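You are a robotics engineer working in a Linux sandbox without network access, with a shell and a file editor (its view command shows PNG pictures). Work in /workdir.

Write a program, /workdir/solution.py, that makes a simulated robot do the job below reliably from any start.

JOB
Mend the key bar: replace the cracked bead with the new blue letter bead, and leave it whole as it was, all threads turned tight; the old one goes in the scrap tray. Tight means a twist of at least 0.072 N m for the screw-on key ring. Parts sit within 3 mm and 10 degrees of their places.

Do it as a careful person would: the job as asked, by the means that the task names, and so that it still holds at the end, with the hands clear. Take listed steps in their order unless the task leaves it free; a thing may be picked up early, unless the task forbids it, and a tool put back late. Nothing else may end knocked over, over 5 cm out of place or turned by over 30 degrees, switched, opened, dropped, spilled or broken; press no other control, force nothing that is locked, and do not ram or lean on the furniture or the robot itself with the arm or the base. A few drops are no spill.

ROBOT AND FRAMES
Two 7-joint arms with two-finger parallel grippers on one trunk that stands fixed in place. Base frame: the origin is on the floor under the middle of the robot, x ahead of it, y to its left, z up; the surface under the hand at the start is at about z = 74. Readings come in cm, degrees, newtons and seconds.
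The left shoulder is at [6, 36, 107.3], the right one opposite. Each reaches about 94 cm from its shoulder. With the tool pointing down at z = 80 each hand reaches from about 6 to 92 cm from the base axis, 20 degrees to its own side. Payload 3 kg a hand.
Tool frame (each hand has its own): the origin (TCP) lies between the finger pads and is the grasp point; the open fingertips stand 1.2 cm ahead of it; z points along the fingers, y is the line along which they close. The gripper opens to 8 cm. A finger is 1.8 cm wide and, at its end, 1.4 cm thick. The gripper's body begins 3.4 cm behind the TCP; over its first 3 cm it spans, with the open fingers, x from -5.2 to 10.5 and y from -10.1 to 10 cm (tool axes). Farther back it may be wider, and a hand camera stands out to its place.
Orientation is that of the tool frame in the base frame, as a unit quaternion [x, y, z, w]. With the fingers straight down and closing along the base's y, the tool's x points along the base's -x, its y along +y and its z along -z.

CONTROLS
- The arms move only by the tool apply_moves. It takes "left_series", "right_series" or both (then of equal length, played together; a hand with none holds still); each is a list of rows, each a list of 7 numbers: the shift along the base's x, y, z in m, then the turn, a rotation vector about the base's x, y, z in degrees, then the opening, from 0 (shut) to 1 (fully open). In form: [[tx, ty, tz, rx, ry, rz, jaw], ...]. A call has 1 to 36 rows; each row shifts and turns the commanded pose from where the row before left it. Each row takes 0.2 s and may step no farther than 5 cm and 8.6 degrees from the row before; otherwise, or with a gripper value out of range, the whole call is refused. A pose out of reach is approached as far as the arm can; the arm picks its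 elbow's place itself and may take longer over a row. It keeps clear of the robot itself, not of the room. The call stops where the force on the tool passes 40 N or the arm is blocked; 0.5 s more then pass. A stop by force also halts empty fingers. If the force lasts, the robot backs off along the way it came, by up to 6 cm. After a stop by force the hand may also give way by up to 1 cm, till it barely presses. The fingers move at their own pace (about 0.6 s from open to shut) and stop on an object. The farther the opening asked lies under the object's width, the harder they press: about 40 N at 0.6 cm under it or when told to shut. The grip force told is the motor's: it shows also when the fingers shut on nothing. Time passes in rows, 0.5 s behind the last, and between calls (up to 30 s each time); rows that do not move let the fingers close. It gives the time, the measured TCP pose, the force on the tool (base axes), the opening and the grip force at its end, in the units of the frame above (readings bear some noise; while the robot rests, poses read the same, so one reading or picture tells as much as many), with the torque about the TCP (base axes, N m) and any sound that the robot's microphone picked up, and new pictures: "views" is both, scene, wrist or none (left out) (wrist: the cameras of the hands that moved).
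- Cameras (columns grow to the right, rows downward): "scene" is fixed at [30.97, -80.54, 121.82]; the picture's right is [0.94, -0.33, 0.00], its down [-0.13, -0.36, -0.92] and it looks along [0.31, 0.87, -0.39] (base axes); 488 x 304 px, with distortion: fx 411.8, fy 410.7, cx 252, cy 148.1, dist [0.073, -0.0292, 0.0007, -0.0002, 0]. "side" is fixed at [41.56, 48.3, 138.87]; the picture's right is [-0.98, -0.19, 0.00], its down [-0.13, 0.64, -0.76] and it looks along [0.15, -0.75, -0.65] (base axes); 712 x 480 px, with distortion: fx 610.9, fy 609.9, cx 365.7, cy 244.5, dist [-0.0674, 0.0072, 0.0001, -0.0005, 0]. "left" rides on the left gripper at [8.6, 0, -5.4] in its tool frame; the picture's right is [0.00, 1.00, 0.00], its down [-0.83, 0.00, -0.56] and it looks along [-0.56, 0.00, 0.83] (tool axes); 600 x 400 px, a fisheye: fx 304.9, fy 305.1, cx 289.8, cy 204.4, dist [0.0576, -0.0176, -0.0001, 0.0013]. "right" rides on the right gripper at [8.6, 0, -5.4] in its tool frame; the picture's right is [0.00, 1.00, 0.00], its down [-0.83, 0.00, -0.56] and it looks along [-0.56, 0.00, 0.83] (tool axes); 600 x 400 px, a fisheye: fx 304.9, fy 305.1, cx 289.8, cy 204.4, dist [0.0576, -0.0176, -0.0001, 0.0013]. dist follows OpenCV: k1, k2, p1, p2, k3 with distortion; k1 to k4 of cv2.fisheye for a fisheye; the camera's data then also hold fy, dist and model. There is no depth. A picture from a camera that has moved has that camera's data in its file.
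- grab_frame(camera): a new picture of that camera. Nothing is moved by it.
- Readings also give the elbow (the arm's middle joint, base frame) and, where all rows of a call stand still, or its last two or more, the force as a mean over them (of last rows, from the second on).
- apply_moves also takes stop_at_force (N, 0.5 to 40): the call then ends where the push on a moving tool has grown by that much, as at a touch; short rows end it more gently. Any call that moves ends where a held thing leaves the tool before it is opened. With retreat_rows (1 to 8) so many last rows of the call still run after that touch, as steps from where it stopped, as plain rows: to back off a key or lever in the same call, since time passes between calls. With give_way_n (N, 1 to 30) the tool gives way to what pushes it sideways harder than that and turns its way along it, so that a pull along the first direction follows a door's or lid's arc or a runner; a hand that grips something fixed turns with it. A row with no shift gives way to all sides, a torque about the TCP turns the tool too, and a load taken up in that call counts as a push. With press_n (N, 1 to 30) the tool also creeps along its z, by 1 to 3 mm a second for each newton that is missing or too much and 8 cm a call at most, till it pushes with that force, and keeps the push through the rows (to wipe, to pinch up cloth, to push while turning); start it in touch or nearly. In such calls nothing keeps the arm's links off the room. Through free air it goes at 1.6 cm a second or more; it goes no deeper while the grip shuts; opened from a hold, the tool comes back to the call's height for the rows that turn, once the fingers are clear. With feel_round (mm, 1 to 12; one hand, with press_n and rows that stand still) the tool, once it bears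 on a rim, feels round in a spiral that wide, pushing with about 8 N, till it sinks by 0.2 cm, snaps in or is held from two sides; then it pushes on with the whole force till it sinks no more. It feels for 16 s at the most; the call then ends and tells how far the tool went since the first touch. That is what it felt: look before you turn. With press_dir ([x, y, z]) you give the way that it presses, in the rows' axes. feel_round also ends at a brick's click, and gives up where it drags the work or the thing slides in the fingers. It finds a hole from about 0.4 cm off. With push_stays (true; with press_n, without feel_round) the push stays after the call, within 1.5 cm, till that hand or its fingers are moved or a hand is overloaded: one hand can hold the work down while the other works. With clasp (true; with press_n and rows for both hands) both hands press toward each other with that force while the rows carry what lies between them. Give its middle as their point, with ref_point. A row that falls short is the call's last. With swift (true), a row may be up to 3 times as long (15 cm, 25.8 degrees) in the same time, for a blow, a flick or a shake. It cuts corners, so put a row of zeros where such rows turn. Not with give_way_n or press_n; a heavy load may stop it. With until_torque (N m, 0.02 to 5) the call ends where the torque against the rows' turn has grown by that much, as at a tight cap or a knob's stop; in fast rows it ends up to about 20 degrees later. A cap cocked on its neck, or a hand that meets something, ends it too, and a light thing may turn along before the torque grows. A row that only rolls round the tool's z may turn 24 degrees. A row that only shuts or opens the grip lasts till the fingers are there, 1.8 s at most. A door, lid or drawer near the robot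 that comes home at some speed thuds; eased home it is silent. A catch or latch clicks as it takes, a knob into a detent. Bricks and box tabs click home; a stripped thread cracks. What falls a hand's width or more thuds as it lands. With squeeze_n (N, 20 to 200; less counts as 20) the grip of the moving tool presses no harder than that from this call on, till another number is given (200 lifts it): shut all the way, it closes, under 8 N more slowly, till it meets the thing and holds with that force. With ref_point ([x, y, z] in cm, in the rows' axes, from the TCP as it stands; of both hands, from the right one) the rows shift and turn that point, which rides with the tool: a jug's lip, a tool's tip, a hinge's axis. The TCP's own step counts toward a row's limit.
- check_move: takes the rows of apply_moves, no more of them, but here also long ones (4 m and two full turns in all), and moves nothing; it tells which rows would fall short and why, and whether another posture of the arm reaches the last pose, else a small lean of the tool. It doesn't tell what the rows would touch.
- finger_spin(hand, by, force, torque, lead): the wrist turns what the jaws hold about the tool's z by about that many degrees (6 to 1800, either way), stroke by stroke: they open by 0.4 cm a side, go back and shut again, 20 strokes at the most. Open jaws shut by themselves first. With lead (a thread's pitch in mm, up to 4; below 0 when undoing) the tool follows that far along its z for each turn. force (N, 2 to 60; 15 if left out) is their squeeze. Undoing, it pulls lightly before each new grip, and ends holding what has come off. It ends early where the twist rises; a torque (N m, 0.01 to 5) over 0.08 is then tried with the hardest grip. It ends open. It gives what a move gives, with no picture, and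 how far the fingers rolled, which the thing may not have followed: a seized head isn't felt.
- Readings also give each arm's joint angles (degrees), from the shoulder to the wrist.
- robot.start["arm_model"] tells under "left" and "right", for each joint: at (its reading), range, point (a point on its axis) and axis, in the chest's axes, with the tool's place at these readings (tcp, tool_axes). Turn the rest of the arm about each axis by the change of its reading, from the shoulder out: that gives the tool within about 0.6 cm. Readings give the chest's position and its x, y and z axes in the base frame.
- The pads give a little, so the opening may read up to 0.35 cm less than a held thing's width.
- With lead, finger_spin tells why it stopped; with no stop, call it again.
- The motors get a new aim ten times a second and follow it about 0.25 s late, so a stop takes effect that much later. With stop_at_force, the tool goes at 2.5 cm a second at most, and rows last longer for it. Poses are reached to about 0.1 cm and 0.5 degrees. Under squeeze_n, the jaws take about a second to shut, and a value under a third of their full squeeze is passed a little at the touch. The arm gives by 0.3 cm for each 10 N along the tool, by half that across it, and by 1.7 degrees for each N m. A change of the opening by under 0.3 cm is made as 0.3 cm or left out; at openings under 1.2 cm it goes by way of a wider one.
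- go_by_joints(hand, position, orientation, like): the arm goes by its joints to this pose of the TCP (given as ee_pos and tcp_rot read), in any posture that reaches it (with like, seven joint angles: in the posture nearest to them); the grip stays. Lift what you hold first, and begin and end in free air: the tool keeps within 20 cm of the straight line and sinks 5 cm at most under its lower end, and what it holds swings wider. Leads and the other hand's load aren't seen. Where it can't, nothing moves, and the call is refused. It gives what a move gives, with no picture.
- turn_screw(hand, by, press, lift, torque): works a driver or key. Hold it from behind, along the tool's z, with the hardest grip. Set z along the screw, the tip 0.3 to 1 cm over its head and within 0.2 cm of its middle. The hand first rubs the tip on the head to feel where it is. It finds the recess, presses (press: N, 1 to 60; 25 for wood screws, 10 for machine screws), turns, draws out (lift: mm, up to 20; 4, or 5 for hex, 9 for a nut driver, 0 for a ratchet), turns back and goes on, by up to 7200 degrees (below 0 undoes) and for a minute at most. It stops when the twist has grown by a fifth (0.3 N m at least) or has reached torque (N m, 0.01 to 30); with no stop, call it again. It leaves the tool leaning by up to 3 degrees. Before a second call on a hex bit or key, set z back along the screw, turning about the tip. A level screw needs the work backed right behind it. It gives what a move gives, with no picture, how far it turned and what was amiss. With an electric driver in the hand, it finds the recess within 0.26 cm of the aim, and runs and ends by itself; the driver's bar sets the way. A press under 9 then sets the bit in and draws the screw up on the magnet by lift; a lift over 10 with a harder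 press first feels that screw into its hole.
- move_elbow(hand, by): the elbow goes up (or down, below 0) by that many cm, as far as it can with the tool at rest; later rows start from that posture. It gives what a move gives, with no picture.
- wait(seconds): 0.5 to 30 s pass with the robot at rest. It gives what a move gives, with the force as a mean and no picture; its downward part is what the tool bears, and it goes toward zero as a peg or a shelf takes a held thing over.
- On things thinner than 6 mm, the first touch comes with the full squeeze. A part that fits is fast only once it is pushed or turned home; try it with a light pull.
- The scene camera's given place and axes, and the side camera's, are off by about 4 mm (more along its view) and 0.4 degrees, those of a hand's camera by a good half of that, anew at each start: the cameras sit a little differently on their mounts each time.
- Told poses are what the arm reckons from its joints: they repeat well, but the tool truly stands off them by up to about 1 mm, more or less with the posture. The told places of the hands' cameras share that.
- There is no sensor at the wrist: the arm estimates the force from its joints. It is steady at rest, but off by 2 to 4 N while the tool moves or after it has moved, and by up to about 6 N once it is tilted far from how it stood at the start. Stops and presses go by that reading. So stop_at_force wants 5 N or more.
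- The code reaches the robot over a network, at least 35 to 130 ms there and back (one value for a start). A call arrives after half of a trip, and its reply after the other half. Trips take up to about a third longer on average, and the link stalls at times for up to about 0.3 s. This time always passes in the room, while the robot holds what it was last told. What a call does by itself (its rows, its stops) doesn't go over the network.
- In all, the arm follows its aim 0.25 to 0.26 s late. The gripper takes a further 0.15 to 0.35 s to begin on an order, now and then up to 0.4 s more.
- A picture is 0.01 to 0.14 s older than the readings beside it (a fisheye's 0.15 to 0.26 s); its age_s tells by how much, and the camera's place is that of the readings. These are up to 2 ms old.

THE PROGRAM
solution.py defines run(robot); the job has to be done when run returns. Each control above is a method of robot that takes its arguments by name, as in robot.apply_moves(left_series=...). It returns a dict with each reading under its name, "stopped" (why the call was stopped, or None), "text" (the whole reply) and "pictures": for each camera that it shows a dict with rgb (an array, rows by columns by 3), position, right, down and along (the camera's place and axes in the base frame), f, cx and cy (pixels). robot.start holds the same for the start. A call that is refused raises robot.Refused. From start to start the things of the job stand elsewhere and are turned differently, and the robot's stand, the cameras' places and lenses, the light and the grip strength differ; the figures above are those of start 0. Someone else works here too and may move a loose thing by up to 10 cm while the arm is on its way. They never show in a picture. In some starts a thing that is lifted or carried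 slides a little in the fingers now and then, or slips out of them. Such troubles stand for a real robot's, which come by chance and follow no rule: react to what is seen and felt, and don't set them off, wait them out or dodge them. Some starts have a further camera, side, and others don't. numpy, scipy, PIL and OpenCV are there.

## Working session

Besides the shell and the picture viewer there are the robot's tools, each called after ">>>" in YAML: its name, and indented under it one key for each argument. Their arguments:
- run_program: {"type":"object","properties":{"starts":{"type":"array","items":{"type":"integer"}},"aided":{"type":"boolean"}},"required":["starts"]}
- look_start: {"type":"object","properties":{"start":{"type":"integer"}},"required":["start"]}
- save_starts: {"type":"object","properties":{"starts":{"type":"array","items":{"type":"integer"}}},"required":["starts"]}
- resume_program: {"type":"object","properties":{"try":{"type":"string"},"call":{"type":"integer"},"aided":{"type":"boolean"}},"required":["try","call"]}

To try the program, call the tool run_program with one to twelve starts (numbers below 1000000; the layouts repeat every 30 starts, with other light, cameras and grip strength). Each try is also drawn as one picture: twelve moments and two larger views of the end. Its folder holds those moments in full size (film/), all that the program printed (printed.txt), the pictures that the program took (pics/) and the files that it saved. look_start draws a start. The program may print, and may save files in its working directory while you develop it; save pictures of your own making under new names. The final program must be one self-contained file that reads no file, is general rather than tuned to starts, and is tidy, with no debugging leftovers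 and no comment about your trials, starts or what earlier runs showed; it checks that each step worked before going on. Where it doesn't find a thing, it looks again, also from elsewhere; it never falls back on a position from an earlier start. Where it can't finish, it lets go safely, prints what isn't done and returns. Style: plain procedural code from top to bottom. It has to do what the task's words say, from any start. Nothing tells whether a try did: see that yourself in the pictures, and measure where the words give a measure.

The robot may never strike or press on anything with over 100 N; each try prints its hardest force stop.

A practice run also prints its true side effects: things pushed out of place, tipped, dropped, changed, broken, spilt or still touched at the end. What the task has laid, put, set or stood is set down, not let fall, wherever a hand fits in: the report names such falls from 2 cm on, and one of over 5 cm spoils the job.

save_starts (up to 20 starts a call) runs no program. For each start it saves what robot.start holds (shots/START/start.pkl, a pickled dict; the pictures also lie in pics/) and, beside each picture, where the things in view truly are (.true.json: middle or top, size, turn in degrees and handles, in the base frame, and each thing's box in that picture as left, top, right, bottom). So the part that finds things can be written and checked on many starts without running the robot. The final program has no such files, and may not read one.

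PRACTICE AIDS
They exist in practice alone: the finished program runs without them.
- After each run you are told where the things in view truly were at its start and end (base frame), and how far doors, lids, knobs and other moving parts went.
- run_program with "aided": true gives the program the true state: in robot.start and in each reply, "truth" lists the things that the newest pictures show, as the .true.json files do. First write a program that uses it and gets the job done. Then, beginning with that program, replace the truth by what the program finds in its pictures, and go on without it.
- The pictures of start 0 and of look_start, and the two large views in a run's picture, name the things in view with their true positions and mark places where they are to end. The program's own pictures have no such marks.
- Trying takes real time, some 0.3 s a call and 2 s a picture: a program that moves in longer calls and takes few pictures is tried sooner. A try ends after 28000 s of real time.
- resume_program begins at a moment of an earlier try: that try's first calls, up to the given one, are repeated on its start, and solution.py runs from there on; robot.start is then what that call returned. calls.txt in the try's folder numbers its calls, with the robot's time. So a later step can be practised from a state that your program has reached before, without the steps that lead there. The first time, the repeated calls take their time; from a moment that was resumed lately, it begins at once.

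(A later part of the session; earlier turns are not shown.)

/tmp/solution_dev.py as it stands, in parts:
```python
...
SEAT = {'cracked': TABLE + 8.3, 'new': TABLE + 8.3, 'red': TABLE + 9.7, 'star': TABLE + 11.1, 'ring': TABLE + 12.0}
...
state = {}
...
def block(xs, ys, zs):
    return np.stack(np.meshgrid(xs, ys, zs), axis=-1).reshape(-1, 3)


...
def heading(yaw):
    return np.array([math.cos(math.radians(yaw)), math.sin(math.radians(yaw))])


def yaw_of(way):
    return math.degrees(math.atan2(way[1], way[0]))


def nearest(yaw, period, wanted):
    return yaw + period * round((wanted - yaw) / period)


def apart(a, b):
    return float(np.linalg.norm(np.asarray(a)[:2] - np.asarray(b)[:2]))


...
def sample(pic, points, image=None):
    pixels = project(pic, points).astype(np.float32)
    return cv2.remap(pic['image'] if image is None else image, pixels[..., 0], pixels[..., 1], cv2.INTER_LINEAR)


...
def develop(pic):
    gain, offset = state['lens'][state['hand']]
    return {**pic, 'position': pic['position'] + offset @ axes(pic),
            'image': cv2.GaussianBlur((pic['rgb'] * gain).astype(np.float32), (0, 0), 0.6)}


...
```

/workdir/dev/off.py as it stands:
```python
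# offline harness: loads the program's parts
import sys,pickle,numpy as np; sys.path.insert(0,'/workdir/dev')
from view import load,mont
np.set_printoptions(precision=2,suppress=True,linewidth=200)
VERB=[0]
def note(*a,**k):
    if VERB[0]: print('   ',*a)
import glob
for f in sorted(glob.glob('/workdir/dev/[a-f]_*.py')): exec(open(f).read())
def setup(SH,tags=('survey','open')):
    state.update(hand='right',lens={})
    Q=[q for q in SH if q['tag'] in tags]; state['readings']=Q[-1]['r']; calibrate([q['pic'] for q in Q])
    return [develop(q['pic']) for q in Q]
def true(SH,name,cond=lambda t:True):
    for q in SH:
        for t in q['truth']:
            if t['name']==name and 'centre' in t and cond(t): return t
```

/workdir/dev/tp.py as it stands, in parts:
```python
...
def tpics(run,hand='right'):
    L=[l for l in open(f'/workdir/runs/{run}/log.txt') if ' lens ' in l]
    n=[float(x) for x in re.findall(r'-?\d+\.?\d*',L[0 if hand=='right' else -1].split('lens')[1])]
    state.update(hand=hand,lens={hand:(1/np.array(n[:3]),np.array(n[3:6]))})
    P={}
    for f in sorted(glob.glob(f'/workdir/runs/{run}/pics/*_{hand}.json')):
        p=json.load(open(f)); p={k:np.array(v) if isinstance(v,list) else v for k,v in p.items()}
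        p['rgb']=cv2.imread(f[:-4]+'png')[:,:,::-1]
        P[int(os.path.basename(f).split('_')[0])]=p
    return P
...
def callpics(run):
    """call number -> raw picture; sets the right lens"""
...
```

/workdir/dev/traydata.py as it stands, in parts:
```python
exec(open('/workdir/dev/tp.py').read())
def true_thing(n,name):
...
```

>>> run_program:
  starts: [121,122,123,124,126,127,128,129,131,134,136,137]
  aided: true

```text
start 121: the program ran to its end; ended at 711 s after 517 calls; force stops 0; side effects: none; picture: runs/048_start121/film.png
truly, at the start (base frame, cm): bead bar middle [68.5, -21.5, 81.0], turned -90.0 degrees; flower bead middle [68.5, -21.5, 77.6], turned -90.0 degrees; letter bead middle [68.5, -21.5, 78.8], turned -90.0 degrees; letter bead middle [68.5, -21.5, 80.2], turned -90.0 degrees; letter bead middle [68.5, -21.5, 81.6], turned -90.0 degrees; letter bead middle [60.8, -27.3, 74.7], turned 106.0 degrees; letter bead middle [68.5, -21.5, 84.4], turned -90.0 degrees; star bead middle [68.6, -21.5, 85.5], turned -90.0 degrees; screw-on key ring middle [68.5, -21.6, 88.0], turned -90.0 degrees; cracked bead middle [68.5, -21.5, 83.0], turned -90.0 degrees; scrap tray top [66.5, -1.5, 74.4], turned -90.0 degrees; spare bead middle [65.5, -34.6, 75.6], turned -89.0 degrees; scrap tray middle [66.5, -1.5, 75.1], turned -90.0 degrees; spare bead middle [65.5, -43.8, 75.6], turned -86.0 degrees; felt bead board middle [65.5, -41.5, 74.5], turned -90.0 degrees
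truly, at the end (base frame, cm): bead bar middle [68.5, -21.6, 81.0], turned -90.0 degrees; flower bead middle [68.5, -21.6, 77.6], turned -90.0 degrees; letter bead middle [68.5, -21.6, 78.8], turned -89.0 degrees; letter bead middle [68.5, -21.6, 80.2], turned -90.0 degrees; letter bead middle [68.5, -21.6, 81.6], turned -89.0 degrees; letter bead middle [68.5, -21.6, 83.0], turned 179.0 degrees; letter bead middle [68.5, -21.6, 84.4], turned -90.0 degrees; star bead middle [68.7, -21.6, 85.5], turned -93.0 degrees; screw-on key ring middle [68.5, -21.6, 88.0], turned -89.0 degrees; cracked bead middle [66.2, -1.4, 75.1], turned 179.0 degrees; scrap tray top [66.5, -1.5, 74.4], turned -90.0 degrees; spare bead middle [65.5, -34.6, 75.6], turned -89.0 degrees; spare bead middle [65.5, -43.8, 75.6], turned -86.0 degrees; felt bead board middle [65.5, -41.5, 74.5], turned -90.0 degrees; capsule cup middle [55.5, -59.0, 75.3], turned -90.0 degrees
The key bar is mended.

start 122: the program ran to its end; ended at 685 s after 494 calls; force stops 0; side effects: none; picture: runs/048_start122/film.png
truly, at the start (base frame, cm): bead bar middle [68.5, -6.5, 81.0], turned -90.0 degrees; flower bead middle [68.5, -6.5, 77.6], turned -90.0 degrees; letter bead middle [68.5, -6.5, 78.8], turned -90.0 degrees; letter bead middle [68.5, -6.5, 80.2], turned -90.0 degrees; letter bead middle [68.5, -6.5, 81.6], turned -90.0 degrees; letter bead middle [54.2, -11.4, 74.7], turned -141.0 degrees; letter bead middle [68.5, -6.5, 84.4], turned -90.0 degrees; star bead middle [68.6, -6.5, 85.5], turned -90.0 degrees; screw-on key ring middle [68.5, -6.6, 88.0], turned -90.0 degrees; cracked bead middle [68.5, -6.5, 83.0], turned -90.0 degrees; scrap tray top [66.5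, 13.5, 74.4], turned -90.0 degrees; scrap tray middle [66.5, 13.5, 75.1], turned -90.0 degrees; spare bead middle [65.5, -19.6, 75.6], turned -89.0 degrees; spare bead middle [65.5, -28.8, 75.6], turned -86.0 degrees; felt bead board middle [65.5, -26.5, 74.5], turned -90.0 degrees; capsule cup middle [55.5, -44.0, 75.3], turned -90.0 degrees
truly, at the end (base frame, cm): bead bar middle [68.5, -6.5, 81.0], turned -90.0 degrees; flower bead middle [68.5, -6.5, 77.6], turned -89.0 degrees; letter bead middle [68.5, -6.5, 78.8], turned -89.0 degrees; letter bead middle [68.5, -6.5, 80.2], turned -89.0 degrees; letter bead middle [68.5, -6.5, 81.6], turned -89.0 degrees; letter bead middle [68.6, -6.6, 83.0], turned -180.0 degrees; letter bead middle [68.6, -6.5, 84.4], turned 0.0 degrees; star bead middle [68.6, -6.6, 85.5], turned -89.0 degrees; screw-on key ring middle [68.5, -6.6, 88.0], turned -90.0 degrees; cracked bead middle [66.5, 13.7, 75.1], turned -180.0 degrees; scrap tray top [66.5, 13.6, 74.4], turned -90.0 degrees; capsule cup middle [55.5, -44.0, 75.3], turned -90.0 degrees; capsule cup middle [54.5, -52.5, 75.3], turned -90.0 degrees; spare bead middle [65.5, -28.8, 75.6], turned -86.0 degrees; capsule cup middle [65.0, -44.0, 75.3], turned -90.0 degrees; felt bead board middle [65.5, -26.5, 74.5], turned -90.0 degrees
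The key bar is mended.

start 123: the program ran to its end; ended at 764 s after 556 calls; force stops 0; side effects: none; picture: runs/048_start123/film.png
truly, at the start (base frame, cm): bead bar middle [78.5, -6.5, 81.0], turned -90.0 degrees; flower bead middle [78.5, -6.5, 77.6], turned -90.0 degrees; letter bead middle [78.5, -6.5, 78.8], turned -90.0 degrees; letter bead middle [78.5, -6.5, 80.2], turned -90.0 degrees; letter bead middle [78.5, -6.5, 81.6], turned -90.0 degrees; letter bead middle [87.9, -7.6, 74.7], turned -20.0 degrees; letter bead middle [78.5, -6.5, 84.4], turned -90.0 degrees; star bead middle [78.6, -6.5, 85.5], turned -90.0 degrees; screw-on key ring middle [78.5, -6.6, 88.0], turned -90.0 degrees; cracked bead middle [78.5, -6.5, 83.0], turned -90.0 degrees; scrap tray top [75.2, 2.6, 74.4], turned 38.0 degrees; spare bead middle [75.5, -19.6, 75.6], turned -89.0 degrees; spare bead middle [75.5, -28.8, 75.6], turned -86.0 degrees; felt bead board middle [75.5, -26.5, 74.5], turned -90.0 degrees
truly, at the end (base frame, cm): bead bar middle [78.5, -6.5, 81.0], turned -90.0 degrees; flower bead middle [78.5, -6.5, 77.6], turned -91.0 degrees; letter bead middle [78.5, -6.5, 78.8], turned -91.0 degrees; letter bead middle [78.5, -6.5, 80.2], turned -91.0 degrees; letter bead middle [78.5, -6.5, 81.6], turned -91.0 degrees; letter bead middle [78.5, -6.5, 83.0], turned 91.0 degrees; letter bead middle [78.5, -6.5, 84.4], turned -90.0 degrees; star bead middle [78.6, -6.4, 85.5], turned -86.0 degrees; screw-on key ring middle [78.5, -6.5, 88.0], turned -93.0 degrees; cracked bead middle [74.9, 2.7, 75.1], turned 170.0 degrees; scrap tray top [75.2, 2.6, 74.4], turned 38.0 degrees; capsule cup middle [65.5, -44.0, 75.3], turned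 -90.0 degrees; capsule cup middle [64.5, -52.5, 75.3], turned -90.0 degrees
The key bar is mended.

start 124: the program ran to its end; ended at 712 s after 504 calls; force stops 0; side effects: none; picture: runs/048_start124/film.png
truly, at the start (base frame, cm): flower bead middle [78.5, -1.5, 77.6], turned -90.0 degrees; letter bead middle [78.5, -1.5, 78.8], turned -90.0 degrees; letter bead middle [78.5, -1.5, 80.2], turned -90.0 degrees; letter bead middle [78.5, -1.5, 81.6], turned -90.0 degrees; letter bead middle [81.3, -19.4, 75.6], turned 5.0 degrees; letter bead middle [78.5, -1.5, 84.4], turned -90.0 degrees; star bead middle [78.6, -1.5, 85.5], turned -90.0 degrees; screw-on key ring middle [78.5, -1.6, 88.0], turned -90.0 degrees; cracked bead middle [78.5, -1.5, 83.0], turned -90.0 degrees; scrap tray top [76.5, 18.5, 74.4], turned -90.0 degrees; spare bead middle [71.3, -21.8, 75.6], turned -112.0 degrees; felt bead board middle [72.3, -19.7, 74.5], turned -116.0 degrees; spare bead middle [75.3, -13.5, 75.6], turned -115.0 degrees; capsule cup middle [65.5, -39.0, 75.3], turned -90.0 degrees; scrap tray middle [76.5, 18.5, 75.1], turned -90.0 degrees; capsule cup middle [75.0, -39.0, 75.3], turned -90.0 degrees
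truly, at the end (base frame, cm): flower bead middle [78.5, -1.5, 77.6], turned -90.0 degrees; letter bead middle [78.5, -1.5, 78.8], turned -90.0 degrees; letter bead middle [78.5, -1.5, 80.2], turned -90.0 degrees; letter bead middle [78.5, -1.5, 81.6], turned -90.0 degrees; letter bead middle [78.5, -1.5, 83.0], turned 1.0 degrees; letter bead middle [78.5, -1.5, 84.4], turned -91.0 degrees; star bead middle [78.5, -1.4, 85.5], turned -12.0 degrees; screw-on key ring middle [78.5, -1.6, 88.0], turned -90.0 degrees; cracked bead middle [75.7, 17.4, 75.1], turned -165.0 degrees; scrap tray top [76.5, 18.5, 74.4], turned -90.0 degrees; capsule cup middle [65.5, -39.0, 75.3], turned -90.0 degrees; capsule cup middle [64.5, -47.5, 75.3], turned -90.0 degrees
The key bar is mended.

start 126: the program ran to its end; ended at 887 s after 672 calls; force stops 0; side effects: none; picture: runs/048_start126/film.png
truly, at the start (base frame, cm): bead bar middle [78.5, -6.5, 81.0], turned -90.0 degrees; flower bead middle [78.5, -6.5, 77.6], turned -90.0 degrees; letter bead middle [78.5, -6.5, 78.8], turned -90.0 degrees; letter bead middle [78.5, -6.5, 80.2], turned -90.0 degrees; letter bead middle [78.5, -6.5, 81.6], turned -90.0 degrees; letter bead middle [90.8, -15.8, 74.7], turned -104.0 degrees; letter bead middle [78.5, -6.5, 84.4], turned -90.0 degrees; star bead middle [78.6, -6.5, 85.5], turned -90.0 degrees; screw-on key ring middle [78.5, -6.6, 88.0], turned -90.0 degrees; cracked bead middle [78.5, -6.5, 83.0], turned -90.0 degrees; scrap tray top [85.3, -1.1, 74.4], turned 98.0 degrees; capsule cup middle [65.5, -44.0, 75.3], turned -90.0 degrees; spare bead middle [75.5, -28.8, 75.6], turned -86.0 degrees; felt bead board middle [75.5, -26.5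, 74.5], turned -90.0 degrees; spare bead middle [75.5, -19.6, 75.6], turned -89.0 degrees; capsule cup middle [75.0, -44.0, 75.3], turned -90.0 degrees
truly, at the end (base frame, cm): bead bar middle [78.5, -6.5, 81.0], turned -90.0 degrees; flower bead middle [78.5, -6.5, 77.6], turned -90.0 degrees; letter bead middle [78.5, -6.5, 78.8], turned -90.0 degrees; letter bead middle [78.5, -6.5, 80.2], turned -90.0 degrees; letter bead middle [78.5, -6.5, 81.6], turned -90.0 degrees; letter bead middle [78.6, -6.5, 83.0], turned 1.0 degrees; letter bead middle [78.6, -6.5, 84.4], turned 180.0 degrees; star bead middle [78.7, -6.5, 85.5], turned -90.0 degrees; screw-on key ring middle [78.5, -6.6, 88.0], turned -90.0 degrees; cracked bead middle [85.4, 0.1, 75.1], turned 130.0 degrees; scrap tray top [85.3, -1.1, 74.4], turned 98.0 degrees; capsule cup middle [65.5, -44.0, 75.3], turned -90.0 degrees; capsule cup middle [64.5, -52.5, 75.3], turned -90.0 degrees
The key bar is mended.

start 127: the program ran to its end; ended at 708 s after 495 calls; force stops 0; side effects: none; picture: runs/048_start127/film.png
truly, at the start (base frame, cm): bead bar middle [68.5, -21.5, 81.0], turned -90.0 degrees; flower bead middle [68.5, -21.5, 77.6], turned -90.0 degrees; letter bead middle [68.5, -21.5, 78.8], turned -90.0 degrees; letter bead middle [68.5, -21.5, 80.2], turned -90.0 degrees; letter bead middle [68.5, -21.5, 81.6], turned -90.0 degrees; letter bead middle [58.1, -17.5, 74.7], turned 67.0 degrees; letter bead middle [68.5, -21.5, 84.4], turned -90.0 degrees; star bead middle [68.6, -21.5, 85.5], turned -90.0 degrees; screw-on key ring middle [68.5, -21.6, 88.0], turned -90.0 degrees; cracked bead middle [68.5, -21.5, 83.0], turned -90.0 degrees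; scrap tray top [66.5, -1.5, 74.4], turned -90.0 degrees; capsule cup middle [55.5, -59.0, 75.3], turned -90.0 degrees; spare bead middle [65.5, -43.8, 75.6], turned -86.0 degrees; felt bead board middle [65.5, -41.5, 74.5], turned -90.0 degrees; capsule cup middle [65.0, -59.0, 75.3], turned -90.0 degrees; capsule cup middle [54.5, -67.5, 75.3], turned -90.0 degrees
truly, at the end (base frame, cm): flower bead middle [68.5, -21.5, 77.6], turned -90.0 degrees; letter bead middle [68.5, -21.5, 78.8], turned -90.0 degrees; letter bead middle [68.5, -21.5, 80.2], turned -90.0 degrees; letter bead middle [68.5, -21.5, 81.6], turned -89.0 degrees; letter bead middle [68.5, -21.5, 83.0], turned 179.0 degrees; letter bead middle [68.5, -21.4, 84.4], turned -90.0 degrees; star bead middle [68.6, -21.5, 85.5], turned -92.0 degrees; screw-on key ring middle [68.5, -21.5, 88.0], turned -92.0 degrees; cracked bead middle [66.3, -1.4, 75.1], turned -180.0 degrees; scrap tray top [66.5, -1.5, 74.4], turned -90.0 degrees; spare bead middle [65.5, -34.6, 75.6], turned -89.0 degrees; spare bead middle [65.5, -43.8, 75.6], turned -86.0 degrees; felt bead board middle [65.5, -41.5, 74.5], turned -90.0 degrees; capsule cup middle [55.5, -59.0, 75.3], turned -90.0 degrees
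The key bar is mended.

start 128: the program ran to its end; ended at 674 s after 466 calls; force stops 0; side effects: none; picture: runs/048_start128/film.png
truly, at the start (base frame, cm): bead bar middle [58.5, -11.5, 81.0], turned -90.0 degrees; flower bead middle [58.5, -11.5, 77.6], turned -90.0 degrees; letter bead middle [58.5, -11.5, 78.8], turned -90.0 degrees; letter bead middle [58.5, -11.5, 80.2], turned -90.0 degrees; letter bead middle [58.5, -11.5, 81.6], turned -90.0 degrees; letter bead middle [52.3, -18.2, 75.6], turned 78.0 degrees; letter bead middle [58.5, -11.5, 84.4], turned -90.0 degrees; star bead middle [58.6, -11.5, 85.5], turned -90.0 degrees; screw-on key ring middle [58.5, -11.6, 88.0], turned -90.0 degrees; cracked bead middle [58.5, -11.5, 83.0], turned -90.0 degrees; scrap tray top [56.5, 8.5, 74.4], turned -90.0 degrees; scrap tray middle [56.5, 8.5, 75.1], turned -90.0 degrees; spare bead middle [56.5, -29.7, 75.6], turned -100.0 degrees; spare bead middle [58.7, -20.7, 75.6], turned -103.0 degrees; felt bead board middle [57.0, -27.4, 74.5], turned -104.0 degrees; capsule cup middle [45.5, -49.0, 75.3], turned -90.0 degrees
truly, at the end (base frame, cm): bead bar middle [58.5, -11.6, 81.0], turned -90.0 degrees; flower bead middle [58.5, -11.6, 77.6], turned -99.0 degrees; letter bead middle [58.5, -11.6, 78.8], turned -99.0 degrees; letter bead middle [58.5, -11.6, 80.2], turned -99.0 degrees; letter bead middle [58.5, -11.6, 81.6], turned -99.0 degrees; letter bead middle [58.5, -11.6, 83.0], turned 90.0 degrees; letter bead middle [58.5, -11.6, 84.4], turned -91.0 degrees; star bead middle [58.6, -11.6, 85.5], turned -92.0 degrees; screw-on key ring middle [58.5, -11.6, 88.0], turned -94.0 degrees; cracked bead middle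 [56.2, 8.4, 75.1], turned 180.0 degrees; scrap tray top [56.5, 8.5, 74.4], turned -90.0 degrees; capsule cup middle [45.5, -49.0, 75.3], turned -90.0 degrees; spare bead middle [56.5, -29.7, 75.6], turned -100.0 degrees; capsule cup middle [55.0, -49.0, 75.3], turned -90.0 degrees; felt bead board middle [57.0, -27.4, 74.5], turned -104.0 degrees; capsule cup middle [44.5, -57.5, 75.3], turned -90.0 degrees
The key bar is mended.

start 129: the program ran to its end; ended at 778 s after 564 calls; force stops 0; side effects: none; picture: runs/048_start129/film.png
truly, at the start (base frame, cm): bead bar middle [78.5, -1.5, 81.0], turned -90.0 degrees; flower bead middle [78.5, -1.5, 77.6], turned -90.0 degrees; letter bead middle [78.5, -1.5, 78.8], turned -90.0 degrees; letter bead middle [78.5, -1.5, 80.2], turned -90.0 degrees; letter bead middle [78.5, -1.5, 81.6], turned -90.0 degrees; letter bead middle [71.7, -4.5, 74.7], turned 157.0 degrees; letter bead middle [78.5, -1.5, 84.4], turned -90.0 degrees; star bead middle [78.6, -1.5, 85.5], turned -90.0 degrees; screw-on key ring middle [78.5, -1.6, 88.0], turned -90.0 degrees; cracked bead middle [78.5, -1.5, 83.0], turned -90.0 degrees; scrap tray top [70.7, 4.7, 74.4], turned 62.0 degrees; capsule cup middle [65.5, -39.0, 75.3], turned -90.0 degrees; spare bead middle [75.5, -23.8, 75.6], turned -86.0 degrees; capsule cup middle [75.0, -39.0, 75.3], turned -90.0 degrees; felt bead board middle [75.5, -21.5, 74.5], turned -90.0 degrees; capsule cup middle [64.5, -47.5, 75.3], turned -90.0 degrees
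truly, at the end (base frame, cm): bead bar middle [78.5, -1.5, 81.0], turned -90.0 degrees; flower bead middle [78.5, -1.5, 77.6], turned -89.0 degrees; letter bead middle [78.5, -1.5, 78.8], turned -89.0 degrees; letter bead middle [78.5, -1.5, 80.2], turned -89.0 degrees; letter bead middle [78.5, -1.5, 81.6], turned -89.0 degrees; letter bead middle [78.6, -1.5, 83.0], turned 180.0 degrees; letter bead middle [78.6, -1.5, 84.4], turned -90.0 degrees; star bead middle [78.7, -1.5, 85.5], turned -90.0 degrees; screw-on key ring middle [78.5, -1.5, 88.0], turned -88.0 degrees; cracked bead middle [70.4, 4.8, 75.1], turned 180.0 degrees; scrap tray top [70.7, 4.7, 74.4], turned 62.0 degrees; capsule cup middle [65.5, -39.0, 75.3], turned -90.0 degrees; capsule cup middle [64.5, -47.5, 75.3], turned -90.0 degrees
The key bar is mended.

start 131: the program ran to its end; ended at 789 s after 550 calls; force stops 0; side effects: none; picture: runs/048_start131/film.png
truly, at the start (base frame, cm): bead bar middle [73.5, -6.5, 81.0], turned -90.0 degrees; flower bead middle [73.5, -6.5, 77.6], turned -90.0 degrees; letter bead middle [73.5, -6.5, 78.8], turned -90.0 degrees; letter bead middle [73.5, -6.5, 80.2], turned -90.0 degrees; letter bead middle [73.5, -6.5, 81.6], turned -90.0 degrees; letter bead middle [87.1, -0.7, 74.7], turned -139.0 degrees; letter bead middle [73.5, -6.5, 84.4], turned -90.0 degrees; star bead middle [73.6, -6.5, 85.5], turned -90.0 degrees; screw-on key ring middle [73.5, -6.6, 88.0], turned -90.0 degrees; cracked bead middle [73.5, -6.5, 83.0], turned -90.0 degrees; scrap tray top [71.5, 13.5, 74.4], turned -90.0 degrees; spare bead middle [70.5, -28.8, 75.6], turned -86.0 degrees; capsule cup middle [60.5, -44.0, 75.3], turned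 -90.0 degrees; spare bead middle [70.5, -19.6, 75.6], turned -89.0 degrees; scrap tray middle [71.5, 13.5, 75.1], turned -90.0 degrees
truly, at the end (base frame, cm): bead bar middle [73.5, -6.5, 81.0], turned -90.0 degrees; flower bead middle [73.5, -6.5, 77.6], turned -88.0 degrees; letter bead middle [73.5, -6.5, 78.8], turned -88.0 degrees; letter bead middle [73.5, -6.5, 80.2], turned -88.0 degrees; letter bead middle [73.5, -6.5, 81.6], turned -88.0 degrees; letter bead middle [73.5, -6.4, 83.0], turned 89.0 degrees; letter bead middle [73.5, -6.4, 84.4], turned -90.0 degrees; star bead middle [73.5, -6.5, 85.5], turned -90.0 degrees; screw-on key ring middle [73.5, -6.6, 88.0], turned -87.0 degrees; cracked bead middle [71.3, 13.6, 75.1], turned 180.0 degrees; scrap tray top [71.5, 13.5, 74.4], turned -90.0 degrees; capsule cup middle [60.5, -44.0, 75.3], turned -90.0 degrees; capsule cup middle [59.5, -52.5, 75.3], turned -90.0 degrees
The key bar is mended.

start 134: the program ran to its end; ended at 711 s after 510 calls; force stops 0; side effects: none; picture: runs/048_start134/film.png
truly, at the start (base frame, cm): bead bar middle [73.5, -1.5, 81.0], turned -90.0 degrees; flower bead middle [73.5, -1.5, 77.6], turned -90.0 degrees; letter bead middle [73.5, -1.5, 78.8], turned -90.0 degrees; letter bead middle [73.5, -1.5, 80.2], turned -90.0 degrees; letter bead middle [73.5, -1.5, 81.6], turned -90.0 degrees; letter bead middle [83.3, 3.5, 74.7], turned -137.0 degrees; letter bead middle [73.5, -1.5, 84.4], turned -90.0 degrees; star bead middle [73.6, -1.5, 85.5], turned -90.0 degrees; screw-on key ring middle [73.5, -1.6, 88.0], turned -90.0 degrees; cracked bead middle [73.5, -1.5, 83.0], turned -90.0 degrees; scrap tray top [71.5,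 18.5, 74.4], turned -90.0 degrees; scrap tray middle [71.5, 18.5, 75.1], turned -90.0 degrees; spare bead middle [70.5, -23.8, 75.6], turned -86.0 degrees; capsule cup middle [60.5, -39.0, 75.3], turned -90.0 degrees; spare bead middle [70.5, -14.6, 75.6], turned -89.0 degrees; felt bead board middle [70.5, -21.5, 74.5], turned -90.0 degrees
truly, at the end (base frame, cm): bead bar middle [73.5, -1.6, 81.0], turned -90.0 degrees; flower bead middle [73.5, -1.5, 77.6], turned -90.0 degrees; letter bead middle [73.5, -1.5, 78.8], turned -90.0 degrees; letter bead middle [73.5, -1.5, 80.2], turned -91.0 degrees; letter bead middle [73.5, -1.5, 81.6], turned -91.0 degrees; letter bead middle [73.5, -1.6, 83.0], turned 0.0 degrees; letter bead middle [73.5, -1.5, 84.4], turned -91.0 degrees; star bead middle [73.6, -1.5, 85.5], turned -92.0 degrees; screw-on key ring middle [73.5, -1.6, 88.0], turned -87.0 degrees; cracked bead middle [71.3, 18.4, 75.1], turned -165.0 degrees; scrap tray top [71.5, 18.5, 74.4], turned -90.0 degrees; capsule cup middle [60.5, -39.0, 75.3], turned -90.0 degrees; capsule cup middle [59.5, -47.5, 75.3], turned -90.0 degrees; capsule cup middle [70.0, -39.0, 75.3], turned -90.0 degrees
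The key bar is mended.

start 136: the program ran to its end; ended at 725 s after 541 calls; force stops 0; side effects: none; picture: runs/048_start136/film.png
truly, at the start (base frame, cm): bead bar middle [68.5, -6.5, 81.0], turned -90.0 degrees; flower bead middle [68.5, -6.5, 77.6], turned -90.0 degrees; letter bead middle [68.5, -6.5, 78.8], turned -90.0 degrees; letter bead middle [68.5, -6.5, 80.2], turned -90.0 degrees; letter bead middle [68.5, -6.5, 81.6], turned -90.0 degrees; letter bead middle [73.7, -4.0, 74.7], turned 67.0 degrees; letter bead middle [68.5, -6.5, 84.4], turned -90.0 degrees; star bead middle [68.6, -6.5, 85.5], turned -90.0 degrees; screw-on key ring middle [68.5, -6.6, 88.0], turned -90.0 degrees; cracked bead middle [68.5, -6.5, 83.0], turned -90.0 degrees; scrap tray top [66.5, 13.5, 74.4], turned -90.0 degrees; scrap tray middle [66.5, 13.5, 75.1], turned -90.0 degrees; spare bead middle [65.5, -28.8, 75.6], turned -86.0 degrees; capsule cup middle [55.5, -44.0, 75.3], turned -90.0 degrees; spare bead middle [65.5, -19.6, 75.6], turned -89.0 degrees; felt bead board middle [65.5, -26.5, 74.5], turned -90.0 degrees
truly, at the end (base frame, cm): bead bar middle [68.5, -6.5, 81.0], turned -91.0 degrees; flower bead middle [68.5, -6.5, 77.6], turned -91.0 degrees; letter bead middle [68.5, -6.5, 78.8], turned -91.0 degrees; letter bead middle [68.5, -6.5, 80.2], turned -91.0 degrees; letter bead middle [68.5, -6.5, 81.6], turned -91.0 degrees; letter bead middle [68.5, -6.5, 83.0], turned -179.0 degrees; letter bead middle [68.5, -6.5, 84.4], turned -89.0 degrees; star bead middle [68.6, -6.5, 85.5], turned -86.0 degrees; screw-on key ring middle [68.5, -6.6, 88.0], turned -90.0 degrees; cracked bead middle [66.3, 13.4,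 75.1], turned 179.0 degrees; scrap tray top [66.5, 13.5, 74.4], turned -90.0 degrees; capsule cup middle [55.5, -44.0, 75.3], turned -90.0 degrees; capsule cup middle [54.5, -52.5, 75.3], turned -90.0 degrees; spare bead middle [65.5, -28.8, 75.6], turned -86.0 degrees; capsule cup middle [65.0, -44.0, 75.3], turned -90.0 degrees; felt bead board middle [65.5, -26.5, 74.5], turned -90.0 degrees
The key bar is mended.

start 137: the program ran to its end; ended at 731 s after 536 calls; force stops 0; side effects: none; picture: runs/048_start137/film.png
truly, at the start (base frame, cm): bead bar middle [58.5, -11.5, 81.0], turned -90.0 degrees; flower bead middle [58.5, -11.5, 77.6], turned -90.0 degrees; letter bead middle [58.5, -11.5, 78.8], turned -90.0 degrees; letter bead middle [58.5, -11.5, 80.2], turned -90.0 degrees; letter bead middle [58.5, -11.5, 81.6], turned -90.0 degrees; letter bead middle [58.1, -18.6, 74.7], turned 171.0 degrees; letter bead middle [58.5, -11.5, 84.4], turned -90.0 degrees; star bead middle [58.6, -11.5, 85.5], turned -90.0 degrees; screw-on key ring middle [58.5, -11.6, 88.0], turned -90.0 degrees; cracked bead middle [58.5, -11.5, 83.0], turned -90.0 degrees; scrap tray top [56.5, 8.5, 74.4], turned -90.0 degrees; suede tassel middle [99.9, 30.0, 104.5], turned -86.0 degrees; spare bead middle [55.5, -33.8, 75.6], turned -86.0 degrees; spare bead middle [55.5, -24.6, 75.6], turned -89.0 degrees; felt bead board middle [55.5, -31.5, 74.5], turned -90.0 degrees; scrap tray middle [56.5, 8.5, 75.1], turned -90.0 degrees
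truly, at the end (base frame, cm): bead bar middle [58.5, -11.5, 81.0], turned -90.0 degrees; flower bead middle [58.5, -11.6, 77.6], turned -91.0 degrees; letter bead middle [58.5, -11.6, 78.8], turned -91.0 degrees; letter bead middle [58.5, -11.6, 80.2], turned -91.0 degrees; letter bead middle [58.5, -11.6, 81.6], turned -91.0 degrees; letter bead middle [58.5, -11.6, 83.0], turned 88.0 degrees; letter bead middle [58.5, -11.6, 84.4], turned -90.0 degrees; star bead middle [58.6, -11.5, 85.5], turned -90.0 degrees; screw-on key ring middle [58.5, -11.6, 88.0], turned -84.0 degrees; cracked bead middle [56.4, 8.7, 75.1], turned -180.0 degrees; scrap tray top [56.5, 8.5, 74.4], turned -90.0 degrees; spare bead middle [55.5, -33.8, 75.6], turned -86.0 degrees; capsule cup middle [45.5, -49.0, 75.3], turned -90.0 degrees; felt bead board middle [55.5, -31.5, 74.5], turned -90.0 degrees; spare bead middle [55.5, -24.6, 75.6], turned -89.0 degrees; capsule cup middle [55.0, -49.0, 75.3], turned -90.0 degrees
The key bar is mended.
```

```bash
cd /workdir; N=7 python3 dig.py 048; grep -v ' side ' runs/048_start128/log.txt | grep -E 'aim|seat|lift|spin|step|entry|turned' | tail -22 | sed -E "s/None \[.*HELD/HELD/; s/the twist.*HELD/T HELD/; s/\('//g; s/', //g; s/\),//g" | cut -c1-170
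```

```text
048_start121  off2160 spin12@115 spin13@106 pr86/1.36 END b-90 f-90 l-89 l-90 l-89 l179 l-90 s-93 s-89 711s | The key bar is mended.
048_start122  off2160 spin12@115 spin13@105 pr85/1.38 END b-90 f-89 l-89 l-89 l-89 l-180 l0 s-89 s-90 684s | The key bar is mended.
048_start123  off2160 spin12@120 spin13@100 pr86/1.39 ps99/2.24 pr80/1.39 END b-90 f-91 l-91 l-91 l-91 l91 l-90 s-86 s-93 764s | The key bar is mended.
     [263s#216] nochoice 0 12 4158
     [286s#232] nochoice 0 30 4158
     [286s#232] nochoice 0 60 19278
     [303s#240] nochoice 0 30 4158
     [303s#241] choice 0 2.8 [ 87.85 -10.08 75.71 7.32 -24. ] 8.0 [0. 2.5 1.11] 0.0
048_start124  off2160 spin12@120 spin13@105 pr86/1.38 END f-90 l-90 l-90 l-90 l1 l-91 s-12 s-90 712s | The key bar is mended.
     [184s#149] LOST star [71.21 -5.05 85.24] HELD [ -0.51 0.25 -11.24] yaw-79.0 tilt0
     [184s#150] setting star 9.88 [1.2, -0.2, 0.9] HELD [ -0.51 0.25 -11.24] yaw-79.0 tilt0
     [244s#199] choice 0 3.3 [ 74.7 17.19 76.01 15. -30. ] 2.1 0.0
     [262s#212] fit cracked [76.07 17.65 73.6 10.4 ] 0.7 ERR [ 0.37 0.25 -0.8 -4.6 ] tilt0
     [362s#298] nochoice 0 2.5 22
048_start126  off2160 spin12@108 spin13@98 pr86/1.38 END b-90 f-90 l-90 l-90 l-90 l1 l180 s-90 s-90 886s | The key bar is mended.
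     [193s#154] STOP the held thing left the tool; the comma ['heard: thud'] [69.31, -2.19, 84.91] [-0.1, 1.8, 1.3]
     [194s#156] LOST red [69.32 -2.18 84.91] HELD [ 9.18 -4.32 -4.01] yaw-87.0 tilt0
     [194s#157] setting red 9.46 [-0.7, -0.8, 0.3] HELD [ 9.18 -4.32 -4.01] yaw-87.0 tilt0
     [232s#191] nochoice 0 30 15435
     [293s#240] choice 0 5.0 [ 84.61 1.09 76.01 -50. -30. ] 2.1 0.6
     [335s#270] choice 0 2.7 [ 90.47 -15.67 75.73 -0.91 -28. ] 3.0 [0. 0. 1.17] 0.1
     [413s#341] choice 0 4.5 [ 74.35 2.71 75.69 -44.71 -20. ] 3.0 [0. 0. 1.05] 44 1.3
048_start127  off2160 spin12@108 spin13@100 pr86/1.38 ps84/2.24 pr100/1.38 END f-90 l-90 l-90 l-89 l179 l-90 s-92 s-92 708s | The key bar is mended.
048_start128  off2160 spin12@107 spin13@98 pr85/1.38 END b-90 f-99 l-99 l-99 l-99 l90 l-91 s-92 s-94 674s | The key bar is mended.
048_start129  off2160 spin12@119 spin13@109 pr85/1.39 ps98/2.24 pr79/1.39 END b-90 f-89 l-89 l-89 l-89 l180 l-90 s-90 s-88 778s | The key bar is mended.
048_start131  off2160 spin12@122 spin13@105 pr86/1.38 END b-90 f-88 l-88 l-88 l-88 l89 l-90 s-90 s-87 788s | The key bar is mended.
     [185s#139] setting star 0.41 [0.0, 1.7, 1.6] HELD [ 0.03 -0.04 -1.77] yaw-82.0 tilt0
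     [272s#207] nochoice 0 12 4158
     [296s#224] choice 0 5.1 [ 86.7 -0.59 75.73 -217.78 47. ] 3.0 [-0.5 0. 0.97] 0.0
048_start134  off2160 spin12@125 spin13@105 pr85/1.38 END b-90 f-90 l-90 l-91 l-91 l0 l-91 s-92 s-87 711s | The key bar is mended.
     [209s#170] setting red 0.57 [0.3, 0.5, 0.0] HELD [ 0.03 -0.04 -2.02] yaw-87.0 tilt2
     [262s#213] nochoice 0 12 4158
     [283s#230] choice 0 3.2 [ 83.03 3.59 75.69 -14.5 -20. ] 3.0 [0. 0. 1.05] 0.0
     [296s#236] gripped new 1.84 24.5 -0.02 HELD [ 0.34 -0.17 -1.67] yaw-136.0 tilt0
048_start136  off2160 spin12@115 spin13@103 pr86/1.38 END b-91 f-91 l-91 l-91 l-91 l-179t180 l-89 s-86 s-90 725s | The key bar is mended.
     [260s#216] nochoice 0 7 20
     [348s#297] SLID aim new 0 0  [ 0.01 -0.02 -1.41] yaw-175.0 tilt180 B
048_start137  off2160 spin12@125 spin13@109 pr85/1.38 END b-90 f-91 l-91 l-91 l-91 l88 l-90 s-90 s-84 731s | The key bar is mended.
342 #273 seat 0.0 [1.0, 0.3, 0.8]  HELD [ 0.   -0.02 -1.45] yaw-89.0 tilt0 BAR z75.2 yaw-86.0 tilt0
376 #304 aim star 0 0 [ 58.65 -11.51  89.07]  HELD [-0.05 -0.09 -1.37] yaw-89.0 tilt0 BAR z75.2 yaw-86.0 tilt0
378 #306 entry -0.6 [-0.1, -0.4, 1.0]  HELD [-0.06 -0.01 -1.36] yaw-89.0 tilt0 BAR z75.2 yaw-86.0 tilt0
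381 #309 seat 0.01 [0.4, 0.2, 1.0]  HELD [-0.06 -0.06 -1.37] yaw-89.0 tilt0 BAR z75.2 yaw-86.0 tilt0
428 #344 aim ring 0 0 [ 58.48 -11.56  89.31]  HELD [ 0.02 -0.04 -1.61] yaw-65.0 tilt0 STAR-89.0 RED-89.0 BAR z75.2 yaw-86.0 tilt0
434 #347 entry -0.34 [1.0, -0.1, 0.9]  HELD [ 0.05 -0.05 -1.58] yaw-65.0 tilt0 STAR-91.0 RED-91.0 BAR z75.2 yaw-88.0 tilt0
440 #350 turned -0.38 [0.2, -0.2, 4.9]  HELD [-0.08  0.07 -1.64] yaw114.0 tilt0 STAR-93.0 RED-93.0 BAR z75.2 yaw-90.0 tilt0
442 #355 lift test 0.55 0.6 1.38  HELD [ 0.    0.1  -1.61] yaw114.0 tilt0 STAR-93.0 RED-93.0 BAR z75.7 yaw-90.0 tilt0
457 #362 spin [ 58.47 -11.54  87.76  -0.34   0.12] HELD [ 0.03  0.04 -1.46] yaw-2.0 tilt0 STAR-97.0 RED-97.0 BAR z75.2 yaw-94.0 tilt0
471 #368 spin [ 58.54 -11.61  87.67   0.34  -0.  ] HELD [-0.14  0.11 -1.37] yaw178.0 tilt0 STAR-97.0 RED-97.0 BAR z75.2 yaw-93.0 tilt0
485 #374 spin [ 58.45 -11.57  87.63  -0.    -0.23] HELD [ 0.05  0.07 -1.33] yaw-2.0 tilt0 STAR-97.0 RED-97.0 BAR z75.2 yaw-93.0 tilt0
499 #380 spin [ 58.38 -11.47  87.74   0.23  -0.23] HELD [ 0.02 -0.03 -1.54] yaw178.0 tilt0 STAR-97.0 RED-96.0 BAR z75.2 yaw-93.0 tilt0
514 #386 spin [ 58.47 -11.55  87.69   0.11  -0.11] HELD [ 0.03  0.05 -1.49] yaw-2.0 tilt0 STAR-97.0 RED-97.0 BAR z75.2 yaw-94.0 tilt0
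527 #392 spin [ 58.55 -11.5   87.74   0.    -0.11] HELD [-0.15  0.   -1.54] yaw180.0 tilt0 STAR-95.0 RED-95.0 BAR z75.2 yaw-92.0 tilt0
541 #398 spin [ 58.39 -11.58  87.72   0.     0.11] HELD [ 0.21  0.08 -1.62] yaw1.0 tilt0 STAR-94.0 RED-94.0 BAR z75.2 yaw-91.0 tilt0
555 #404 spin [ 58.45 -11.54  87.69  -0.11   0.34] HELD [ 0.05  0.04 -1.59] yaw-177.0 tilt0 STAR-96.0 RED-95.0 BAR z75.2 yaw-92.0 tilt0
569 #410 spin [ 58.56 -11.58  87.65   0.11   0.34] HELD [-0.06  0.08 -1.55] yaw5.0 tilt0 STAR-95.0 RED-95.0 BAR z75.2 yaw-92.0 tilt0
583 #416 spin [ 58.41 -11.56  87.69   0.11  -0.  ] HELD [-0.01  0.06 -1.69] yaw-172.0 tilt0 STAR-96.0 RED-96.0 BAR z75.2 yaw-93.0 tilt0
597 #422 spin [ 58.49 -11.61  87.66   0.11  -0.11] HELD [ 0.01  0.11 -1.66] yaw11.0 tilt0 STAR-97.0 RED-97.0 BAR z75.2 yaw-94.0 tilt0
619 #428 spin [ 58.52 -11.6   87.74 106.51  -0.39] T HELD [-0.02  0.   -1.74] yaw-88.0 tilt0 STAR-98.0 RED-97.0 BAR z75.2 yaw-94.0 tilt0
632 #431 spin [ 58.52 -11.59  87.74  97.54  -0.49] T HELD [-0.02 -0.01 -1.74] yaw-94.0 tilt0 STAR-95.0 RED-94.0 BAR z75.2 yaw-91.0 tilt0
655 #451 step [be-90 fl-99 le-99 le-99 le-99 le90 le-91 st-92 sc-94)] barz 75.2 1.38 [1.4, -1.1, 3.3]
```

```bash
cd /workdir && cat > /tmp/t5.py <<'E'
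exec(open('/workdir/dev/tp.py').read())
rows=[]
for run,rod in (('048_start128',(58.5,-11.55)),('045_start111',(63.5,-6.52))):
    get=callpics(run); L=open(f'/workdir/runs/{run}/log.txt').read().split('\n'); tiles=[]; seen=set()
    for l in L:
        m=re.match(r'(\d+) #(\d+) (rod|fit (ring|star|red|new|cracked))',l)
        if m and m[2] not in seen and (m[3]=='rod' or apart([float(x) for x in l.split('[')[1].split()[:2]],rod)<1):
            seen.add(m[2]); p=develop(get(int(m[2]))[0])
            st=np.arange(-2.4,2.4,.03); g=block(st[20:-20],np.arange(-3,3.5,.03),[80.9])+(*rod,0)
            im=sample(p,g.reshape(len(st)-40,-1,3)); im=np.ascontiguousarray(np.clip(im*190,0,255).astype(np.uint8).transpose(1,0,2))
            cv2.putText(im,m[1]+(m[4] or '')[:3],(2,12),0,.45,(0,0,0),1); tiles.append(im)
    rows.append(np.hstack(tiles))
w=max(r.shape[1] for r in rows)
cv2.imwrite('/tmp/a.png',cv2.resize(np.vstack([np.pad(r,((0,0),(0,w-r.shape[1]),(0,0))) for r in rows]),None,fx=1.2,fy=1.2,interpolation=cv2.INTER_CUBIC)[:,:,::-1])
E
python3 /tmp/t5.py
```

```text
(no output)
```

View /tmp/a.png

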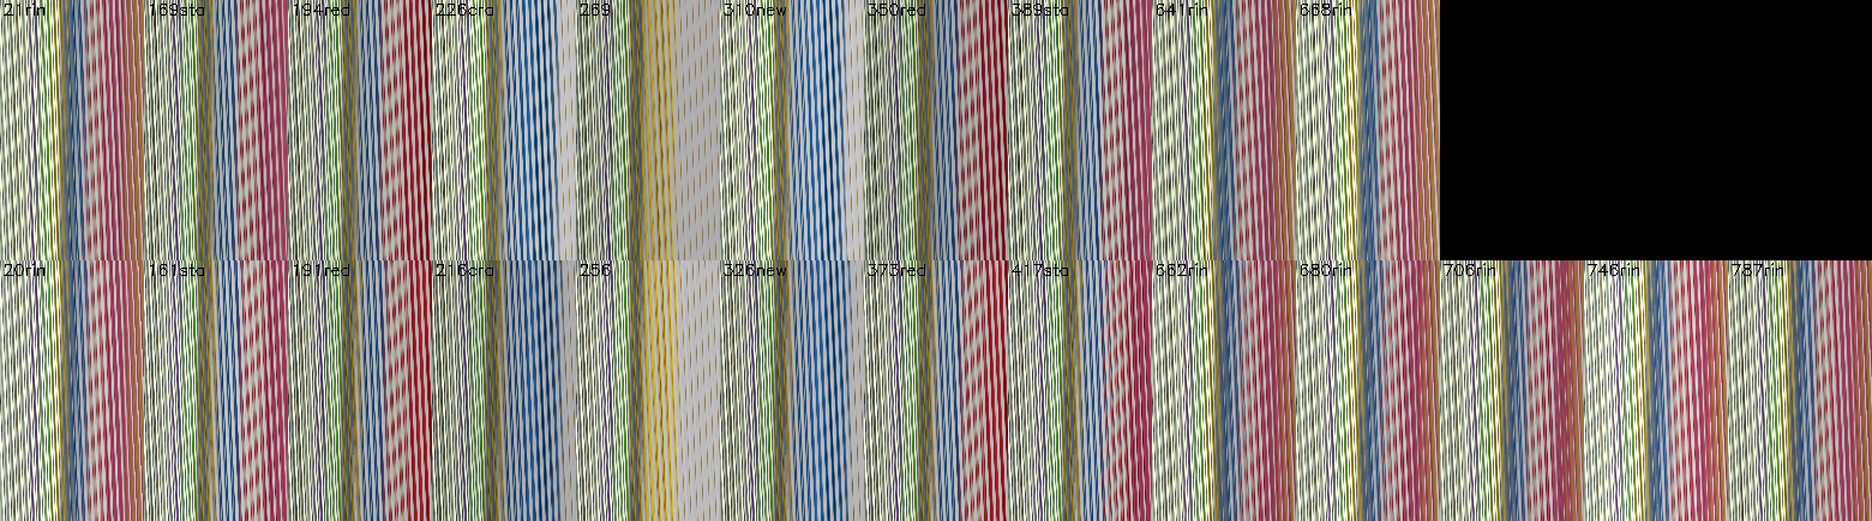

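```bash
cd /workdir && sed -i 's/g.reshape(len(st)-40,-1,3)/g.reshape(-1,len(st)-40,3)/; s/.astype(np.uint8).transpose(1,0,2))/.astype(np.uint8))/' /tmp/t5.py && python3 /tmp/t5.py
```

```text
(no output)
```

View /tmp/a.png

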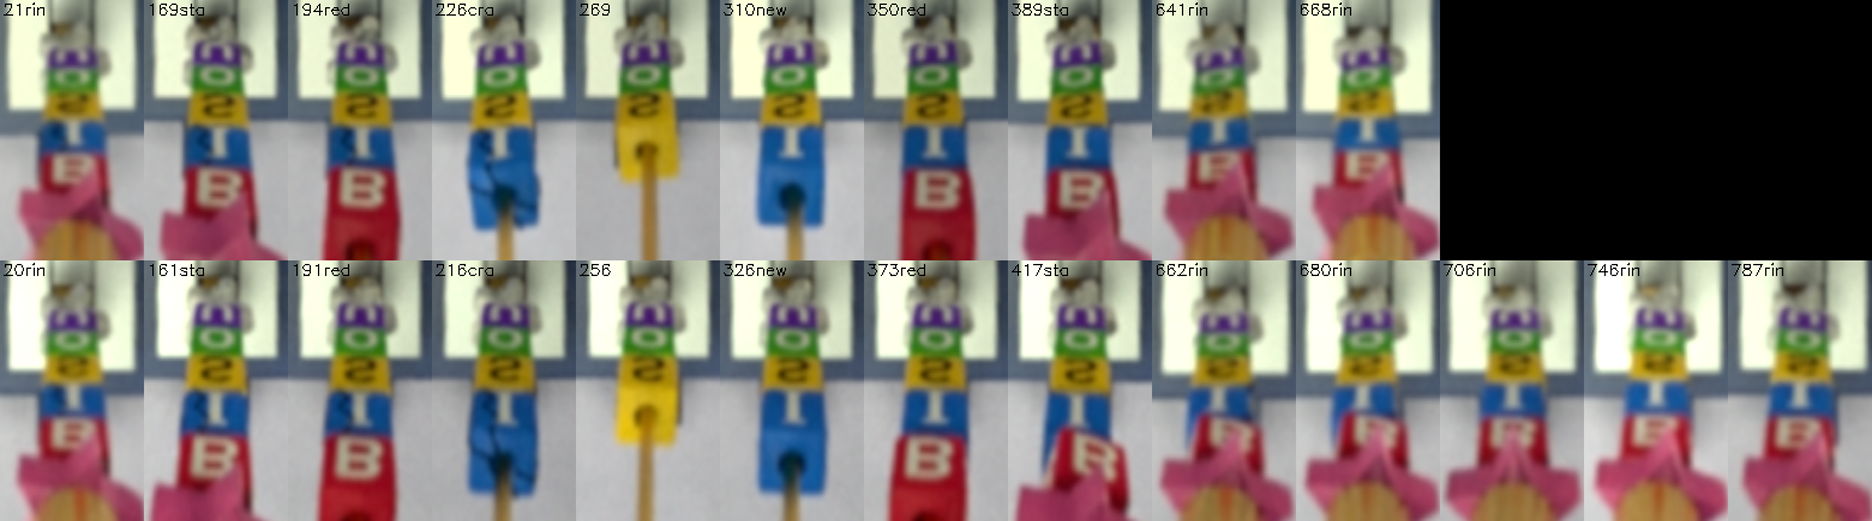

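```bash
cd /workdir && cat > /tmp/t6.py <<'E'
exec(open('/workdir/dev/tp.py').read())
def lower_twist(pics):
    heights, across = np.arange(SEAT['new'] - 3.4, SEAT['new'] - 0.9, 0.04), np.arange(-0.5, 0.51, 0.05)
    def sharpness(pic, twist):
        out = heading(nearest(twist, 90, yaw_of(pic['position'][:2] - state['rod'])))
        face = np.array([[[*(state['rod'] + 0.7 * out + a * out[::-1] * (1, -1)), z] for a in across] for z in heights])
        image = sample(pic, face)
        tint = (image - image.mean(axis=2, keepdims=True)).mean(axis=1)
        return np.sum(np.diff(tint, axis=0) ** 2)
    T=np.arange(-30,31,1)
    S=np.array([[sharpness(pic,t) for t in T] for pic in pics])
    return T[S.argmax(1)].tolist()+[int(T[S.sum(0).argmax()])]
E=[]
for d in sorted(glob.glob('/workdir/runs/04[458]_start*')):
    run=os.path.basename(d); get=callpics(run); L=open(d+'/log.txt').read().split('\n'); truth=0; out=[]; first=None
    for l in L:
        m=re.match(r'(\d+) #(\d+) step',l)
        if m:
            y=[int(x) for x in re.findall(r"'le', (-?\d+)",l)]
            truth=(y[1]+90) if len(y)>=5 else None
        m=re.match(r'(\d+) #(\d+) rod \[([^]]*)\]',l)
        if m and truth is not None:
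            state['rod']=np.array([float(x) for x in m[3].split()])
            v=lower_twist([develop(p) for p in get(int(m[2]),2)])
            out.append((truth,v)); E.append((first is None,truth,*v,v[2]-(first if first is not None else 0))); first=v[2] if first is None else first; truth=None
    if run[-3:] in ('128','111','114','127'): print(run,out)
E=np.array(E,float)
for f in (1,0):
    X=E[E[:,0]==f]; err=X[:,2:]-X[:,1:2]; print(f,len(X),err.mean(0),err.std(0),np.abs(err-err.mean(0)).max(0))
E
python3 /tmp/t6.py
```

```text
045_start111 [(0, [0, 0, 0]), (1, [1, 1, 1]), (5, [5, 4, 4]), (7, [7, 5, 6])]
045_start114 [(0, [0, 0, 0]), (1, [1, 1, 1]), (3, [1, 0, 1])]
048_start127 [(0, [-1, 0, 0]), (0, [0, 0, 0]), (0, [0, 0, 0])]
048_start128 [(0, [0, 0, 0]), (-9, [-7, -8, -8])]
1 36 [-0.03 -0.22 -0.06 -0.06] [0.44 0.42 0.23 0.23] [1.03 0.78 0.94 0.94]
0 41 [-0.12 -1.   -0.2  -0.15] [0.94 4.85 0.99 1.03] [ 2.12 30.    2.8   2.85]
```

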